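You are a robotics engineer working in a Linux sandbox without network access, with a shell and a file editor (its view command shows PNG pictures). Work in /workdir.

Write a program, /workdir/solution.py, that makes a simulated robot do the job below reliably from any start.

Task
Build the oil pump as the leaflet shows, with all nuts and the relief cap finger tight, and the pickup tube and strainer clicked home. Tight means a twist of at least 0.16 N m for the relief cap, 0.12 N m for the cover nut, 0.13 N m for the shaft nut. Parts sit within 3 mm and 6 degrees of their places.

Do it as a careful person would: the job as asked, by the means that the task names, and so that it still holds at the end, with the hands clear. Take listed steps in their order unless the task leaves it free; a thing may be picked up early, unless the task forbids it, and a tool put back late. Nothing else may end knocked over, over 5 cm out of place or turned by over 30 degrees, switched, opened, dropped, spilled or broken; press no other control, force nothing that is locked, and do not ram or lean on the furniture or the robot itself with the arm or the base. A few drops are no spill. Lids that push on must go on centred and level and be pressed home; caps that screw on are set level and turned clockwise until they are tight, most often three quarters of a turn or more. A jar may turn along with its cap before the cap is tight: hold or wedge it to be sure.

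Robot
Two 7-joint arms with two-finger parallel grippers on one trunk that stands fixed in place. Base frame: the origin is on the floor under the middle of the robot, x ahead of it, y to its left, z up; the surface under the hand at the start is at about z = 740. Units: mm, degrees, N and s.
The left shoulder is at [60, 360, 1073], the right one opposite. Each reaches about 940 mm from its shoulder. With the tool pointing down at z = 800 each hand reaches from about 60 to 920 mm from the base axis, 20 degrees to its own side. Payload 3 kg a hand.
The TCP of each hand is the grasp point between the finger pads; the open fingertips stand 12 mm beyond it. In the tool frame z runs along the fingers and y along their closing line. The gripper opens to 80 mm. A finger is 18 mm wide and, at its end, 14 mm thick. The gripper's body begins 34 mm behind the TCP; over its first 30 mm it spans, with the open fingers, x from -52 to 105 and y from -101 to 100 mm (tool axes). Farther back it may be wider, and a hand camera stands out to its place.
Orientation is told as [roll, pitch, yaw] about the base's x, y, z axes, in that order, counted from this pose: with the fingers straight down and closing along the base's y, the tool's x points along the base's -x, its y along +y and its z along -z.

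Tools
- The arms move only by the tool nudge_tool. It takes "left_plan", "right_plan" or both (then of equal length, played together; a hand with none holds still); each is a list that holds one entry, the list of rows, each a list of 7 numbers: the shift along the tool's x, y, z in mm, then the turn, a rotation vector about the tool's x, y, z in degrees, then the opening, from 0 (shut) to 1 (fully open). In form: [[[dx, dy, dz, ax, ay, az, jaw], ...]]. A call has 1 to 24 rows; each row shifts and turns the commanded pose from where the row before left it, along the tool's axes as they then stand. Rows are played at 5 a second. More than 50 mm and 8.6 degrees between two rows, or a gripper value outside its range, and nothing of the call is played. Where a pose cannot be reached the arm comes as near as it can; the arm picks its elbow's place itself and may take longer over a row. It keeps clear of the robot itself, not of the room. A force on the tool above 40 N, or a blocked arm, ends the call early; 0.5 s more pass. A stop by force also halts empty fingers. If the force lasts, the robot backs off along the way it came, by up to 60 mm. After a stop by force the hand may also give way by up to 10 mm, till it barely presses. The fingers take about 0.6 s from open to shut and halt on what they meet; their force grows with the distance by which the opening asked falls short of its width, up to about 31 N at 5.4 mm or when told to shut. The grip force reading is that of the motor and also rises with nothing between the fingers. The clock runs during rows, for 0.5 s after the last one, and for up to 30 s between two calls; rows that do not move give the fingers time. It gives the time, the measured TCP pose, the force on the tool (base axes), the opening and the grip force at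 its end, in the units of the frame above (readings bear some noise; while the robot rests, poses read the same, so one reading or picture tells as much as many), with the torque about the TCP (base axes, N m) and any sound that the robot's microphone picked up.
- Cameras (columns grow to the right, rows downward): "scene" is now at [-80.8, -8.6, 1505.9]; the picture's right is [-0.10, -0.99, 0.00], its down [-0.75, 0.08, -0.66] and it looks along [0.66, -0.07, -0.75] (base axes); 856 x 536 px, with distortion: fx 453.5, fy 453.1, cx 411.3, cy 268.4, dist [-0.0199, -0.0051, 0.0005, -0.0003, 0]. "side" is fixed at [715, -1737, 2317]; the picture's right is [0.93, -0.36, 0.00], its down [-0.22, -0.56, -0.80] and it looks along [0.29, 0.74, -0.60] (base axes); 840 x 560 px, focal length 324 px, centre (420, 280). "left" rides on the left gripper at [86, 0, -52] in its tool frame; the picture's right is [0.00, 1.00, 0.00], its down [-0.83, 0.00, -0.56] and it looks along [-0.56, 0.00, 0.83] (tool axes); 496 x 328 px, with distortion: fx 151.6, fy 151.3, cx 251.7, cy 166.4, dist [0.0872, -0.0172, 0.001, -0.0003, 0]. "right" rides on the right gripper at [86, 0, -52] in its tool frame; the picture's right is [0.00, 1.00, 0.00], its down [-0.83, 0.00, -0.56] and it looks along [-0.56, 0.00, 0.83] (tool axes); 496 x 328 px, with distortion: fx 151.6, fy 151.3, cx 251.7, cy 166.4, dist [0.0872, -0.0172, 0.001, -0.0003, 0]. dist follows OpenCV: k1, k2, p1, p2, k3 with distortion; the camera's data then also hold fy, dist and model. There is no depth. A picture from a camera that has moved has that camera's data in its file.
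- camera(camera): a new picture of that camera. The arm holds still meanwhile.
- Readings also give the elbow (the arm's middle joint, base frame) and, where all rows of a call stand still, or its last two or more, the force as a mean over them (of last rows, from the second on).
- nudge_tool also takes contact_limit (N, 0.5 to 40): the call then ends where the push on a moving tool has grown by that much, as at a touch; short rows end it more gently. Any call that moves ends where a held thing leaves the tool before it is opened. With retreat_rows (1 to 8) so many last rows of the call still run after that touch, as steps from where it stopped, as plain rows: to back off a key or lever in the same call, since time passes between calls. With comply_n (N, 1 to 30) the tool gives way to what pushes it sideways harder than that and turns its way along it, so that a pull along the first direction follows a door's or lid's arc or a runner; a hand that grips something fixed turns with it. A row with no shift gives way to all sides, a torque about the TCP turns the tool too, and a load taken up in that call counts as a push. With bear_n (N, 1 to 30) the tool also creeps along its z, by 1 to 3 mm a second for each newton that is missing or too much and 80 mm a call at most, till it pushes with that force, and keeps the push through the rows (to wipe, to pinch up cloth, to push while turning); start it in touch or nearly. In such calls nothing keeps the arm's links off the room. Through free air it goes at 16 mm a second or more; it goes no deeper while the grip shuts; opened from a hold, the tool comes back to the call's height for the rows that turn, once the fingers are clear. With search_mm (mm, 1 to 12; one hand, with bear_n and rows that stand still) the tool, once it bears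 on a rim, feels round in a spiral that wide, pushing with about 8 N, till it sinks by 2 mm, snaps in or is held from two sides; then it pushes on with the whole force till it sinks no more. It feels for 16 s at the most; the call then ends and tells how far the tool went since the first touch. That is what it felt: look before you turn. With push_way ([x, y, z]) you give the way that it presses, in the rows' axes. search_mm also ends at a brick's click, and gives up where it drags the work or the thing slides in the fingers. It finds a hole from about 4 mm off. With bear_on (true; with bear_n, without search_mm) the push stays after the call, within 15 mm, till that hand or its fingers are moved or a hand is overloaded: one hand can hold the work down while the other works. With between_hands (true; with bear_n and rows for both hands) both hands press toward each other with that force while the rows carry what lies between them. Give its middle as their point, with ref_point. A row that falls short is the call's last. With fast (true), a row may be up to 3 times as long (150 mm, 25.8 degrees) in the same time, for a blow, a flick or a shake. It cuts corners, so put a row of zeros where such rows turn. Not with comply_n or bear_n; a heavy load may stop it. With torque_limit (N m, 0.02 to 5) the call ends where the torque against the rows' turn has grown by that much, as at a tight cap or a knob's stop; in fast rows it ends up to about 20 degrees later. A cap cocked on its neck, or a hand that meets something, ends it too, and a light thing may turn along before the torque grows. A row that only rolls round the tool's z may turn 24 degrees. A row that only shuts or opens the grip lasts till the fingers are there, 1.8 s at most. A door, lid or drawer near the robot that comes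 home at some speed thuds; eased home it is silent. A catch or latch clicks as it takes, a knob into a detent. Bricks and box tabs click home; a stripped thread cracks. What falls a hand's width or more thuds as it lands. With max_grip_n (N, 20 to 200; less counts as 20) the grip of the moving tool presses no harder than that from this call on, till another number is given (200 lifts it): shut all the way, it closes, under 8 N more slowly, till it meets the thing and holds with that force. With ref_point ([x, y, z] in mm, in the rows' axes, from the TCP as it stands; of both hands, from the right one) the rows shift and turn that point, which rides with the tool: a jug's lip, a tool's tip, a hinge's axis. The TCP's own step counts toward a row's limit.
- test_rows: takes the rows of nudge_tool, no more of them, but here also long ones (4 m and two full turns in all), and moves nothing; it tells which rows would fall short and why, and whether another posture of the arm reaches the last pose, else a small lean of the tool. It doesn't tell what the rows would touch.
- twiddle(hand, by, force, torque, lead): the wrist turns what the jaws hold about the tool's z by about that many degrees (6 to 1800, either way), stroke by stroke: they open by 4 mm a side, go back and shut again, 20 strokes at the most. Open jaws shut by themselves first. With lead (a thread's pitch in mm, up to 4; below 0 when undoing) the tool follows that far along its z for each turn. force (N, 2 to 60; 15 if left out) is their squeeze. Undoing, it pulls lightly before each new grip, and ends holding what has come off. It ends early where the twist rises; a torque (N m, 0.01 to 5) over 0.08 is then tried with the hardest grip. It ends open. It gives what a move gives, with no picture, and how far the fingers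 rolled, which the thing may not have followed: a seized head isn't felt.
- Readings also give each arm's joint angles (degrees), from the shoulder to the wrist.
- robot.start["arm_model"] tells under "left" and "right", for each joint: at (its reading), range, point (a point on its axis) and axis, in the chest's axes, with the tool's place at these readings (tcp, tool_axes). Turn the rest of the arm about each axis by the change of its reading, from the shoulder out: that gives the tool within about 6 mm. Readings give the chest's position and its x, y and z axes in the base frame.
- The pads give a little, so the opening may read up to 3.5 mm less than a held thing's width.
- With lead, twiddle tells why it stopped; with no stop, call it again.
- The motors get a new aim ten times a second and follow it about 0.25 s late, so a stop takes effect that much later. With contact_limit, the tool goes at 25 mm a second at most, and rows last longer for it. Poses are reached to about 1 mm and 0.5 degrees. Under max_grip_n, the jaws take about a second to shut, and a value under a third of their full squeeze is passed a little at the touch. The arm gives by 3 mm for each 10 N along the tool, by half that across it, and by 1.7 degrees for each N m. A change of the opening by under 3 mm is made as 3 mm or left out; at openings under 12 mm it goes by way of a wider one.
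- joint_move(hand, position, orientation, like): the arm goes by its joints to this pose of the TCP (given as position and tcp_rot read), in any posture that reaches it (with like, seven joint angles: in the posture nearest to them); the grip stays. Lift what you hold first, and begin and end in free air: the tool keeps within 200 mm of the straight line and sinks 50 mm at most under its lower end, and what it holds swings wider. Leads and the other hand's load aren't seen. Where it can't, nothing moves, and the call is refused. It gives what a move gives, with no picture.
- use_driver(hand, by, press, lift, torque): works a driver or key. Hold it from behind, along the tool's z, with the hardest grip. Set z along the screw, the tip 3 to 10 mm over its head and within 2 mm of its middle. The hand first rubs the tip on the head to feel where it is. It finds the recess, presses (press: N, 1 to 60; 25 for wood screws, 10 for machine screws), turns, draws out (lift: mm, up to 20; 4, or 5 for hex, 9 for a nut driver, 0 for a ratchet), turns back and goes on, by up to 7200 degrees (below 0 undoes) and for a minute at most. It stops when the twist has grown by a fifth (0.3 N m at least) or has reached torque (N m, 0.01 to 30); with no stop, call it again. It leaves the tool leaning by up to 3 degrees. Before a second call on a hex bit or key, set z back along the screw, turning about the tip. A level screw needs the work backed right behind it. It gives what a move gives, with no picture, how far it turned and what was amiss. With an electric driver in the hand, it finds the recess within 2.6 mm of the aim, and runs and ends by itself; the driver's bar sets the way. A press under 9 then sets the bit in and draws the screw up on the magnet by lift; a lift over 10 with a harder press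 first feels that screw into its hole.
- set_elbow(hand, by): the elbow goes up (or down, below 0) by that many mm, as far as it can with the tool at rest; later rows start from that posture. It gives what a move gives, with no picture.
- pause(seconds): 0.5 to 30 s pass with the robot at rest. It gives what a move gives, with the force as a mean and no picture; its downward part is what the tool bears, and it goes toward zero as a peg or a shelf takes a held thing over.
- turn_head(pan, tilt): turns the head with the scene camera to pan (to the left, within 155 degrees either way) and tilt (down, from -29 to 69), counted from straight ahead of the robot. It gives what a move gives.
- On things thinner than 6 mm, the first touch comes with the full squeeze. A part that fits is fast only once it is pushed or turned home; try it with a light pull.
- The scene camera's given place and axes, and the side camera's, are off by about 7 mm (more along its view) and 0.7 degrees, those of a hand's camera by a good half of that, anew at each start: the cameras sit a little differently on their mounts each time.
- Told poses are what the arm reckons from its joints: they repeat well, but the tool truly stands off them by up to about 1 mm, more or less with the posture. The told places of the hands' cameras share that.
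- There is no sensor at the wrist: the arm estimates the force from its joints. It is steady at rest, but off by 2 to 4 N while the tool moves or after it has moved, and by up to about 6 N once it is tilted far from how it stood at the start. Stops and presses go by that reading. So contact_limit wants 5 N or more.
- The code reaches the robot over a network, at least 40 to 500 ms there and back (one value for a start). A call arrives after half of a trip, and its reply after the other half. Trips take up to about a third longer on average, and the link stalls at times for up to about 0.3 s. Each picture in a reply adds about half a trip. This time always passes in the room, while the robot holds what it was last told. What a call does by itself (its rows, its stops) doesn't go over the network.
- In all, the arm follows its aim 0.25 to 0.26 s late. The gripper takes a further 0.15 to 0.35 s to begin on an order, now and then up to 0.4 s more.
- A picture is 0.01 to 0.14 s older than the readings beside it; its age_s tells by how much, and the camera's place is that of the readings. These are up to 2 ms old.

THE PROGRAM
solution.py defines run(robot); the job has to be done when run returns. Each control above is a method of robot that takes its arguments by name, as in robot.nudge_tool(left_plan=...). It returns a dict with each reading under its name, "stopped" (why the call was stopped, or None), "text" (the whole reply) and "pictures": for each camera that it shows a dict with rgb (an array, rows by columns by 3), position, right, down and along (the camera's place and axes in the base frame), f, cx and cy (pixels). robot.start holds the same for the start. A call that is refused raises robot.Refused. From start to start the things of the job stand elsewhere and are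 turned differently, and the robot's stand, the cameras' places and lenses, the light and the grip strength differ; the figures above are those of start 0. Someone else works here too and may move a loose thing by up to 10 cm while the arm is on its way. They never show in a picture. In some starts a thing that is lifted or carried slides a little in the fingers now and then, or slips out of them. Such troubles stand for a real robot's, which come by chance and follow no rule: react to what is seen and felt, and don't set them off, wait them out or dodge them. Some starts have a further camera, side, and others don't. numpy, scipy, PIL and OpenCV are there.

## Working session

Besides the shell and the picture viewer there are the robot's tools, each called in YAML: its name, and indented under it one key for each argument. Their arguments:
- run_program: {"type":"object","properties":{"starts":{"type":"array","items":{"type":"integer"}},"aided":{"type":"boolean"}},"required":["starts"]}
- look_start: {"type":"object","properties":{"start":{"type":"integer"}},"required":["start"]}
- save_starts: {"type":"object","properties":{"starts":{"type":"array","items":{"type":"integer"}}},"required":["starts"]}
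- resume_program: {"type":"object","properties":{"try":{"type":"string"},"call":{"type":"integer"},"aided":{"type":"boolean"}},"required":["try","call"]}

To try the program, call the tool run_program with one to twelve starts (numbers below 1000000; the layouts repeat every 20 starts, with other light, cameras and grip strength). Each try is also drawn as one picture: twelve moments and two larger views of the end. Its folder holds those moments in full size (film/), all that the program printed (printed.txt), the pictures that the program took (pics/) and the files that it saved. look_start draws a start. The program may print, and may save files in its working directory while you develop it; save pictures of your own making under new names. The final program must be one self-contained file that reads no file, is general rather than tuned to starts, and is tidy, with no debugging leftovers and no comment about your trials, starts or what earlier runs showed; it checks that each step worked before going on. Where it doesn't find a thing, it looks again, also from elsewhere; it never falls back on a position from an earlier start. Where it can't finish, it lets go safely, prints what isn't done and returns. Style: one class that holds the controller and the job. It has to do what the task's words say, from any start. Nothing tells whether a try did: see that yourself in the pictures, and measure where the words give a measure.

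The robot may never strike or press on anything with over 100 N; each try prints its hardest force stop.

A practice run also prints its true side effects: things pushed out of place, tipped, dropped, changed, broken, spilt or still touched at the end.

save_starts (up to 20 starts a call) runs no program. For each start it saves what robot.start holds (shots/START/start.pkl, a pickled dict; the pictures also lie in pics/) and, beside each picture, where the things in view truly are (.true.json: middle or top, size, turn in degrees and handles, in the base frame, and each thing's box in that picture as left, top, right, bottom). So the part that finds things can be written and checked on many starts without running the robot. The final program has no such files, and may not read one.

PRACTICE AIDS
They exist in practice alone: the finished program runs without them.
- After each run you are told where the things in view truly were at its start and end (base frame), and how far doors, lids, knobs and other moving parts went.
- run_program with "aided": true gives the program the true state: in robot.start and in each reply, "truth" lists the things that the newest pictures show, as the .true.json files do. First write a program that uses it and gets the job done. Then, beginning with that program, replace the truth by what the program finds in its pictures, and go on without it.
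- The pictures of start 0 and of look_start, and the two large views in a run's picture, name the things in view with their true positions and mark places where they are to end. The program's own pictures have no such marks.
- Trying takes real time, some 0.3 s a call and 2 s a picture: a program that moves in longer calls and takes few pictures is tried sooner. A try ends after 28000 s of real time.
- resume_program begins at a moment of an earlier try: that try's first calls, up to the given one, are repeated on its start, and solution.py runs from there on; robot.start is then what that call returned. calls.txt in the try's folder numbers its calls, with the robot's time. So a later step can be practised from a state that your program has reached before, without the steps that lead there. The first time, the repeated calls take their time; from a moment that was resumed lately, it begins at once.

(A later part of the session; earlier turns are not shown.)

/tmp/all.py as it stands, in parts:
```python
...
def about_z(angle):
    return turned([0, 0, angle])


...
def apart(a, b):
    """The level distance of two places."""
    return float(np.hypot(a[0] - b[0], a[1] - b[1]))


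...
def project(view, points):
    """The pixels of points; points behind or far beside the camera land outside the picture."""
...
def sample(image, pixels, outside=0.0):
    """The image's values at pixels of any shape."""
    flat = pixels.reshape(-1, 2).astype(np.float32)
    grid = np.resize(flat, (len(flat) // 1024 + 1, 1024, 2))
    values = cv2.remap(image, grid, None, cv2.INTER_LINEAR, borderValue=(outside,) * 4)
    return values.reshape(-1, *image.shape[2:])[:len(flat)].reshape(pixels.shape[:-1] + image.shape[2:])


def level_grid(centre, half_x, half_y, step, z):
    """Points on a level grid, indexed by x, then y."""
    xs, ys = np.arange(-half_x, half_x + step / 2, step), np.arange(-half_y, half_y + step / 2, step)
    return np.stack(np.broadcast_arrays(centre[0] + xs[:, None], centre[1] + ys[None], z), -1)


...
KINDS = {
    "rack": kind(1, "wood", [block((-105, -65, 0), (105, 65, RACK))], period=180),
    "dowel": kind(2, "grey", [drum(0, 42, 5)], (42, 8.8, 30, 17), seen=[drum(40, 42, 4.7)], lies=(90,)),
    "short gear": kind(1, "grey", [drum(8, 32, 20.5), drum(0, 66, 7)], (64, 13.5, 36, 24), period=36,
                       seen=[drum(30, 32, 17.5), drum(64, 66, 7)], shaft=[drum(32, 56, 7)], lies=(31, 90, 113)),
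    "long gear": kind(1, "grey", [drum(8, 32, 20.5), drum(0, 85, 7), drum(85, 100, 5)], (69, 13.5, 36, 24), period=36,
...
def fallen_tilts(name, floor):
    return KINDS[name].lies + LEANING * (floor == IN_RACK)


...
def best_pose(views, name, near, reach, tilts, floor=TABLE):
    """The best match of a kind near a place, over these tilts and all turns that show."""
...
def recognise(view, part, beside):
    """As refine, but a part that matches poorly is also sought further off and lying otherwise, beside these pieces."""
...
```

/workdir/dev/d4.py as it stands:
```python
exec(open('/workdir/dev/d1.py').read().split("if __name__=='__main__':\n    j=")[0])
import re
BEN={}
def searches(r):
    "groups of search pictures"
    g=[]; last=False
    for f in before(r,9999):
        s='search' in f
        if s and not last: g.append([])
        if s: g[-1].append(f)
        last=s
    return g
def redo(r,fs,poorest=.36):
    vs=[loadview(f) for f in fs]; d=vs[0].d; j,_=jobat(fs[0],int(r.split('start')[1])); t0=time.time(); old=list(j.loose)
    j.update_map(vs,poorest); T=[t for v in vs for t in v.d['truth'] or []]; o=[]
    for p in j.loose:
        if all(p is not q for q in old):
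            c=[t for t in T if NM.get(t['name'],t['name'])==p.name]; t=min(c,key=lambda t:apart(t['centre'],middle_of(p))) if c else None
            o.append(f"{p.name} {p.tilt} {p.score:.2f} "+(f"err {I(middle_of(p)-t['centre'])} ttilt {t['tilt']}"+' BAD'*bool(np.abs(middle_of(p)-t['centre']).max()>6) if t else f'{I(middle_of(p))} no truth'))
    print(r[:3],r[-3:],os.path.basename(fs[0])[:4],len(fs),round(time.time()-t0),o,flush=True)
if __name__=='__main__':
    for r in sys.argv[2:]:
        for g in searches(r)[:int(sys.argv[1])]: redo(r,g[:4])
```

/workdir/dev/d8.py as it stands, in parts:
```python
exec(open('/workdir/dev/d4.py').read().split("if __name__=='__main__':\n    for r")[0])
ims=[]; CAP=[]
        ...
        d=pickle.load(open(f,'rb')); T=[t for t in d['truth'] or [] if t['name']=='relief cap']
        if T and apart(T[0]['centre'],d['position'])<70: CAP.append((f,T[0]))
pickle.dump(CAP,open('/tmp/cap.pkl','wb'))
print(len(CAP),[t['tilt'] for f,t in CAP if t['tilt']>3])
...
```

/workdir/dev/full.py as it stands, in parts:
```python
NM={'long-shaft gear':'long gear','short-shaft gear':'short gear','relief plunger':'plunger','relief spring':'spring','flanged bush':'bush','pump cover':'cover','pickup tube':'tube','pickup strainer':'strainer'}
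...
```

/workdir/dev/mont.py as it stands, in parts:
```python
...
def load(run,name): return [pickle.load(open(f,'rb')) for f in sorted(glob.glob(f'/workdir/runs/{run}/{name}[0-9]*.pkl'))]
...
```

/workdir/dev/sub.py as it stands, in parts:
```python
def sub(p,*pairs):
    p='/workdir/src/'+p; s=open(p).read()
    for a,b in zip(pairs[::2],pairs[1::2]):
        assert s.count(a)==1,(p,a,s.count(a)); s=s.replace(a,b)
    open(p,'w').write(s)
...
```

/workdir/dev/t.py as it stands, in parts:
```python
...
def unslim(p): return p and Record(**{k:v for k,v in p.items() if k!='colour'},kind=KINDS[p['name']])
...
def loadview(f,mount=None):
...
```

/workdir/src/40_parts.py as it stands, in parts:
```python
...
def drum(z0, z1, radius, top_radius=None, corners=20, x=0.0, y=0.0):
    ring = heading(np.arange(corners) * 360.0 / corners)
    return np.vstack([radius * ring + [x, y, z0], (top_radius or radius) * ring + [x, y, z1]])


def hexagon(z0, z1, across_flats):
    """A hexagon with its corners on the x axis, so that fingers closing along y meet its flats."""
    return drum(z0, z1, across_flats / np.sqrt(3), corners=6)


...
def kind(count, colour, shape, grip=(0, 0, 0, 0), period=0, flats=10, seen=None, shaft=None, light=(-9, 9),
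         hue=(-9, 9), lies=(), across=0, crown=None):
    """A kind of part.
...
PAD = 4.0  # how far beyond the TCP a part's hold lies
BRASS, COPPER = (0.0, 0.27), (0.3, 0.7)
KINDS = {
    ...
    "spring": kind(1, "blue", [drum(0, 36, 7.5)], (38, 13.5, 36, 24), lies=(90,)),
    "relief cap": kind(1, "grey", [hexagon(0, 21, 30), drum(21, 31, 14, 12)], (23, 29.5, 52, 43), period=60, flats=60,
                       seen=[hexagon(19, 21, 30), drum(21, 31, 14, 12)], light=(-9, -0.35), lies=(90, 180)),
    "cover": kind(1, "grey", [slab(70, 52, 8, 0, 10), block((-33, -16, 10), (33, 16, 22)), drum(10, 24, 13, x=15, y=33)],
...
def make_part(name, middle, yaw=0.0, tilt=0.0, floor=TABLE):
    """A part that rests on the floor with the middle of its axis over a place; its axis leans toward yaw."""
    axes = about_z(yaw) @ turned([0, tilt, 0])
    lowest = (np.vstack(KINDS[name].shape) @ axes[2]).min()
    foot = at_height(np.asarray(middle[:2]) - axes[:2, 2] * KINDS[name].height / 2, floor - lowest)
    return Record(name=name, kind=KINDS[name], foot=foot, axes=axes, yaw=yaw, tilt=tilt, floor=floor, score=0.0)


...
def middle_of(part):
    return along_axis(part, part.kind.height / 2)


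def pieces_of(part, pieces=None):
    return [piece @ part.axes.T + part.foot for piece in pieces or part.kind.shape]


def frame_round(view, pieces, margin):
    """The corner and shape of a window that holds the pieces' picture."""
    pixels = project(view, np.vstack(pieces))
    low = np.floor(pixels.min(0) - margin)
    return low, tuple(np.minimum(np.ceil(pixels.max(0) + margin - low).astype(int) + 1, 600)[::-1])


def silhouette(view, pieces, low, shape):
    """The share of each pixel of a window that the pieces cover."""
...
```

View /workdir/v/a.png

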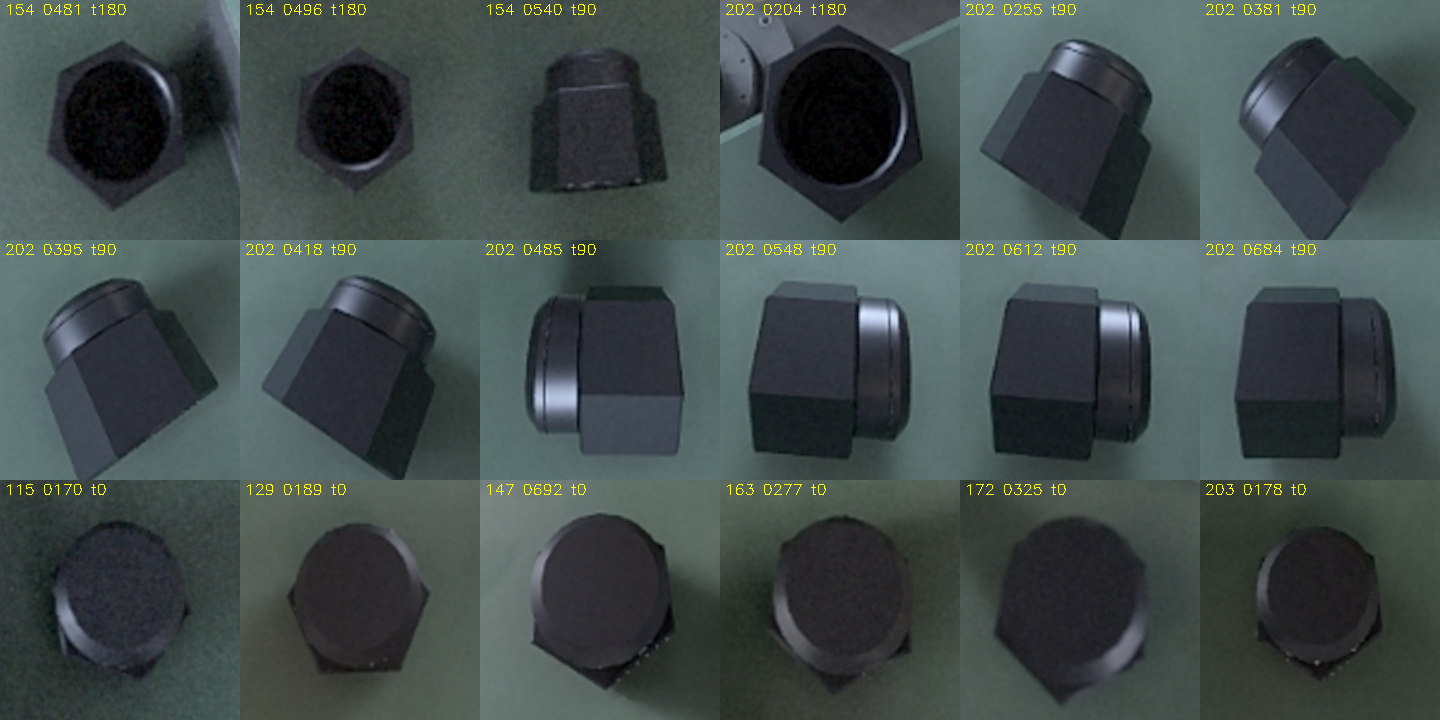

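```bash
cd /workdir; cat > /tmp/e7.py <<'EOF'
exec(open('/workdir/dev/sub.py').read())
sub('40_parts.py','''    "relief cap": kind(1, "grey", [hexagon(0, 21, 30), drum(21, 31, 14, 12)], (23, 29.5, 52, 43), period=60, flats=60,
                       seen=[hexagon(19, 21, 30), drum(21, 31, 14, 12)], light=(-9, -0.35), lies=(90, 180)),''',
'''    "relief cap": kind(1, "grey", [hexagon(0, 21, 30) @ about_z(30), *DOME], (23, 29.5, 52, 43), period=60, flats=60,
                       across=30, seen=[hexagon(19, 21, 30) @ about_z(30), *DOME], light=(-9, -0.35), lies=(90, 180)),''',
'BRASS, COPPER =','DOME = [drum(21, 29, 14), drum(29, 31, 14, 12)]\nBRASS, COPPER =')
EOF
python /tmp/e7.py; cat > dev/d9.py <<'EOF'
exec(open('/workdir/dev/d4.py').read().split("if __name__=='__main__':\n    for r")[0])
SAT=float(sys.argv[1]) if len(sys.argv)>1 else .04
def edge_tensor(view):
    logs=np.log(cv2.GaussianBlur(view.rgb,(0,0),1.0)+10)
    dy,dx=np.gradient(logs,axis=(0,1))
    return cv2.GaussianBlur(np.dstack([(dx*dx).mean(-1),(dx*dy).mean(-1),(dy*dy).mean(-1)]),(0,0),0.7)
def match_edges(view,tensor,part,reach):
    pieces=pieces_of(part); low,shape=frame_round(view,pieces,4)
    mask=cv2.GaussianBlur(silhouette(view,pieces,low,shape),(0,0),1.0); dy,dx=np.gradient(mask)
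    on=(np.abs(mask-.5)<.18); n=np.stack([dx[on],dy[on]],1); n/=np.linalg.norm(n,axis=1,keepdims=True)+1e-9
    pix=np.argwhere(on)[:,::-1]+low; n,pix=n[::2],pix[::2]
    shifts=level_grid((0,0),reach,reach,.6,0.).reshape(-1,3); m=middle_of(part); moves=project(view,m+shifts)-project(view,m)
    T=sample(tensor,pix+moves[:,None]); q=np.stack([n[:,0]**2,2*n[:,0]*n[:,1],n[:,1]**2],1)
    across=(T*q).sum(-1); total=T[...,0]+T[...,2]
    s=(np.maximum(2*across-total,0)/(total+SAT**2)).mean(1)
    f=Record(**vars(part)); f.foot=part.foot+shifts[s.argmax()]; f.score=float(s.max()); return f
if __name__=='__main__':
  CAP=pickle.load(open('/tmp/cap.pkl','rb')); res={0:[],90:[],180:[]}; t0=time.time()
  for f,t in CAP:
    if t['tilt']<=3 and hash(f)%2: continue
    v=loadview(f); p=min([unslim(q) for q in v.d['loose'] if q['name']=='relief cap'],key=lambda q:apart(q.foot,t['centre'])); T=edge_tensor(v); o={}
    for tilt in (0,90,180):
        o[tilt]=max((match_edges(v,T,make_part(p.name,middle_of(p),y,tilt,p.floor),8) for y in range(0,360 if tilt==90 else 60,6)),key=lambda q:q.score)
    tt=min(res,key=lambda a:abs(a-t['tilt'])); res[tt].append((round(o[tt].score,2),round(max(o[k].score for k in o if k!=tt),2),round(apart(middle_of(o[tt]),t['centre']),1)))
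  for k in res: print(k,sorted(res[k],key=lambda a:a[0]-a[1])[:14],len(res[k]))
  print(time.time()-t0)
EOF
(python dev/d9.py .03 > /tmp/o1 & python dev/d9.py .012 > /tmp/o2; wait); cat /tmp/o1 /tmp/o2
```

```text
0 [(0.07, 0.09, 72.2), (0.74, 0.61, 1.9), (0.7, 0.56, 0.5), (0.82, 0.62, 0.5), (0.85, 0.64, 1.4), (0.85, 0.63, 1.8), (0.75, 0.53, 0.3), (0.85, 0.63, 1.5), (0.89, 0.66, 1.3), (0.88, 0.63, 0.9), (0.72, 0.46, 1.0), (0.81, 0.55, 1.4), (0.79, 0.53, 0.7), (0.88, 0.61, 1.6)] 29
90 [(0.76, 0.6, 0.3), (0.75, 0.57, 0.4), (0.79, 0.59, 1.1), (0.82, 0.6, 0.4), (0.85, 0.61, 0.9), (0.78, 0.54, 0.5), (0.82, 0.57, 1.5), (0.84, 0.57, 0.9), (0.86, 0.59, 0.5), (0.78, 0.51, 0.6), (0.87, 0.58, 1.0), (0.88, 0.59, 1.0), (0.81, 0.51, 0.8), (0.85, 0.54, 0.4)] 18
180 [(0.77, 0.86, 0.8), (0.82, 0.84, 0.5), (0.86, 0.84, 0.7), (0.9, 0.86, 1.0), (0.83, 0.77, 0.9), (0.91, 0.82, 1.7)] 6
12.04011583328247
0 [(0.71, 0.6, 1.1), (0.9, 0.78, 1.5), (0.88, 0.75, 0.5), (0.88, 0.74, 1.4), (0.85, 0.71, 0.4), (0.92, 0.76, 1.8), (0.89, 0.73, 0.2), (0.9, 0.73, 1.0), (0.84, 0.66, 1.1), (0.89, 0.71, 0.5), (0.89, 0.71, 1.8), (0.91, 0.73, 1.0), (0.92, 0.73, 1.5), (0.92, 0.73, 0.3)] 30
90 [(0.85, 0.66, 0.4), (0.85, 0.64, 0.4), (0.88, 0.66, 0.4), (0.9, 0.67, 1.1), (0.87, 0.62, 1.5), (0.91, 0.66, 0.9), (0.88, 0.62, 0.9), (0.91, 0.65, 1.0), (0.86, 0.6, 1.3), (0.92, 0.66, 1.0), (0.9, 0.64, 0.6), (0.85, 0.59, 0.6), (0.88, 0.61, 0.5), (0.92, 0.63, 0.2)] 18
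180 [(0.83, 0.9, 0.8), (0.86, 0.9, 0.5), (0.93, 0.9, 1.1), (0.92, 0.88, 0.6), (0.89, 0.84, 0.9), (0.94, 0.86, 1.7)] 6
12.476704359054565
```

```bash
cd /workdir; cat > dev/f1.py <<'EOF'
exec(open('/workdir/dev/d9.py').read().split("if __name__=='__main__':\n  CAP")[0].replace("float(sys.argv[1]) if len(sys.argv)>1 else .04",".025"))
import random
def dataset():
    D=[]
    for r in sorted(glob.glob('/workdir/runs/03[0-9]_*')+glob.glob('/workdir/runs/02[78]_*')):
        for f in sorted(glob.glob(r+'/*_nadir_*.pkl')):
            d=pickle.load(open(f,'rb')); name=f.split('nadir_')[1][:-4].replace('-',' '); L=[q for q in d['loose'] if q['name']==name]
            if not L or not d['truth']: continue
            p=min(map(unslim,L),key=lambda q:apart(middle_of(q),d['position'])); T=[t for t in d['truth'] if NM.get(t['name'],t['name'])==name and apart(t['centre'],middle_of(p))<22]
            if T: D.append((f,name,min(T,key=lambda t:apart(t['centre'],middle_of(p))),p.tilt))
    return D
if __name__=='__main__':
    import collections
    D=dataset(); pickle.dump(D,open('/workdir/dev/close.pkl','wb')); C=collections.defaultdict(collections.Counter)
    for f,n,t,pt in D: C[n][int(round(t['tilt']/5)*5)]+=1
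    for n in C: print(n,dict(C[n]))
EOF
python dev/f1.py
```

```text
dowel {0: 187, 90: 7, 180: 1}
short gear {0: 86, 115: 9, 90: 9, 35: 4}
long gear {0: 101, 105: 15, 90: 1, 75: 2}
plunger {0: 78, 90: 5, 180: 3}
spring {0: 79, 90: 9, 180: 3}
relief cap {0: 82, 180: 6, 90: 18}
cover {0: 84, 25: 2}
bush {0: 150, 180: 15, 80: 8}
cover nut {0: 349, 105: 3, 5: 1, 180: 1}
drive gear {0: 66}
```

```bash
cd /workdir; cat > dev/f2.py <<'EOF'
exec(open('/workdir/dev/f1.py').read().split("if __name__=='__main__':\n    import coll")[0])
D=pickle.load(open('/workdir/dev/close.pkl','rb')); random.seed(1)
D=[c for c in D if c[1] not in('cover',) and (c[2]['tilt']>10 or random.random()<.15)]; out=[]
for f,name,t,pt in D[int(sys.argv[1])::2]:
    v=loadview(f); L=[unslim(q) for q in v.d['loose']]; p=min([q for q in L if q.name==name],key=lambda q:apart(middle_of(q),v.place)); T=edge_tensor(v)
    beside=[pc for q in L if q is not p and q.name!='rack' for pc in pieces_of(q)]; cur=recognise(v,p,beside); o={}
    for tilt in {0,*fallen_tilts(name,p.floor)}:
        b=best_pose([v],name,middle_of(p),20,[tilt],p.floor)
        e=max((match_edges(v,T,make_part(name,middle_of(b),y,tilt,b.floor),6) for y in (b.yaw+np.arange(0,360,6) if tilt%180 else range(0,60,6) if KINDS[name].flats==60 else [0])),key=lambda q:q.score)
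        o[tilt]=(round(b.score,2),round(e.score,2))
    out.append((f,name,t['tilt'],pt,cur.tilt,round(cur.score,2),round(apart(middle_of(cur),t['centre']),1),o))
pickle.dump(out,open(f'/tmp/f2_{sys.argv[1]}.pkl','wb'))
EOF
time (python dev/f2.py 0 & python dev/f2.py 1; wait); cat > dev/f3.py <<'EOF'
import pickle,collections,os
R=sum([pickle.load(open(f'/tmp/f2_{k}.pkl','rb')) for k in (0,1)],[]); print(len(R))
def ok(name,a,b): return abs(a-b)<9 or (name in('dowel','plunger','spring') and abs(a-(180-b))<9)
S=collections.defaultdict(collections.Counter)
for f,name,tt,pt,ct,cs,err,o in R:
    k=(name,int(round(tt/10)*10)); S[k]['n']+=1; S[k]['map']+=not ok(name,tt,pt); S[k]['cur']+=not ok(name,tt,ct)
    for nm,w in (('col',(1,0)),('edge',(0,1)),('sum',(1,1))):
        S[k][nm]+=not ok(name,tt,max(o,key=lambda t:w[0]*o[t][0]+w[1]*o[t][1]))
    if not ok(name,tt,ct) and name!='relief cap': print(f[14:],tt,pt,ct,cs,o)
for k in sorted(S): print(k,{a:b for a,b in S[k].items() if b})
EOF
python dev/f3.py
```

```text
288
031_start143/0241_nadir_long-gear.pkl 104 90 90 0.48 {0: (0.35, 0.33), 90: (0.4, 0.53), 103: (0.48, 0.53), 31: (0.32, 0.36)}
031_start147/0314_nadir_long-gear.pkl 104 90 90 0.39 {0: (0.3, 0.2), 90: (0.39, 0.46), 103: (0.45, 0.5), 31: (0.29, 0.32)}
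032_start165/0873_nadir_cover-nut.pkl 0 0 180 0.65 {0: (0.55, 0.71), 180: (0.72, 0.75), 110: (0.63, 0.69)}
032_start177/0241_nadir_long-gear.pkl 73 31 31 0.5 {0: (0.49, 0.27), 90: (0.56, 0.45), 103: (0.55, 0.46), 31: (0.53, 0.37)}
032_start165/0753_nadir_cover-nut.pkl 0 0 110 0.61 {0: (0.57, 0.83), 180: (0.66, 0.77), 110: (0.7, 0.79)}
032_start177/0338_nadir_long-gear.pkl 73 31 103 0.57 {0: (0.37, 0.36), 90: (0.47, 0.6), 103: (0.58, 0.6), 31: (0.44, 0.45)}
('bush', 0) {'n': 25}
('bush', 80) {'n': 8}
('bush', 180) {'n': 15, 'map': 15}
('cover nut', 0) {'n': 53, 'cur': 2, 'col': 4, 'edge': 1, 'sum': 2}
('cover nut', 110) {'n': 3}
('cover nut', 180) {'n': 1, 'map': 1}
('dowel', 0) {'n': 24}
('dowel', 90) {'n': 7, 'map': 3, 'col': 1, 'edge': 2}
('dowel', 180) {'n': 1}
('drive gear', 0) {'n': 12, 'edge': 2}
('long gear', 0) {'n': 10, 'col': 1, 'edge': 10, 'sum': 2}
('long gear', 70) {'n': 2, 'map': 2, 'cur': 2, 'col': 2, 'edge': 2, 'sum': 2}
('long gear', 90) {'n': 1}
('long gear', 100) {'n': 15, 'map': 2, 'cur': 2, 'edge': 1}
('plunger', 0) {'n': 12}
('plunger', 90) {'n': 5}
('plunger', 180) {'n': 3}
('relief cap', 0) {'n': 10}
('relief cap', 90) {'n': 18, 'map': 18, 'cur': 18, 'col': 16, 'sum': 2}
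('relief cap', 180) {'n': 6, 'map': 6, 'cur': 4, 'col': 1, 'edge': 1}
('short gear', 0) {'n': 12, 'col': 8, 'edge': 12, 'sum': 12}
('short gear', 30) {'n': 4, 'map': 4, 'edge': 2}
('short gear', 90) {'n': 9, 'col': 2, 'edge': 1, 'sum': 1}
('short gear', 110) {'n': 9, 'col': 8, 'edge': 1}
('spring', 0) {'n': 11}
('spring', 90) {'n': 9, 'edge': 1}
('spring', 180) {'n': 3}
real	0m48.541s
user	1m28.462s
sys	0m0.193s
```

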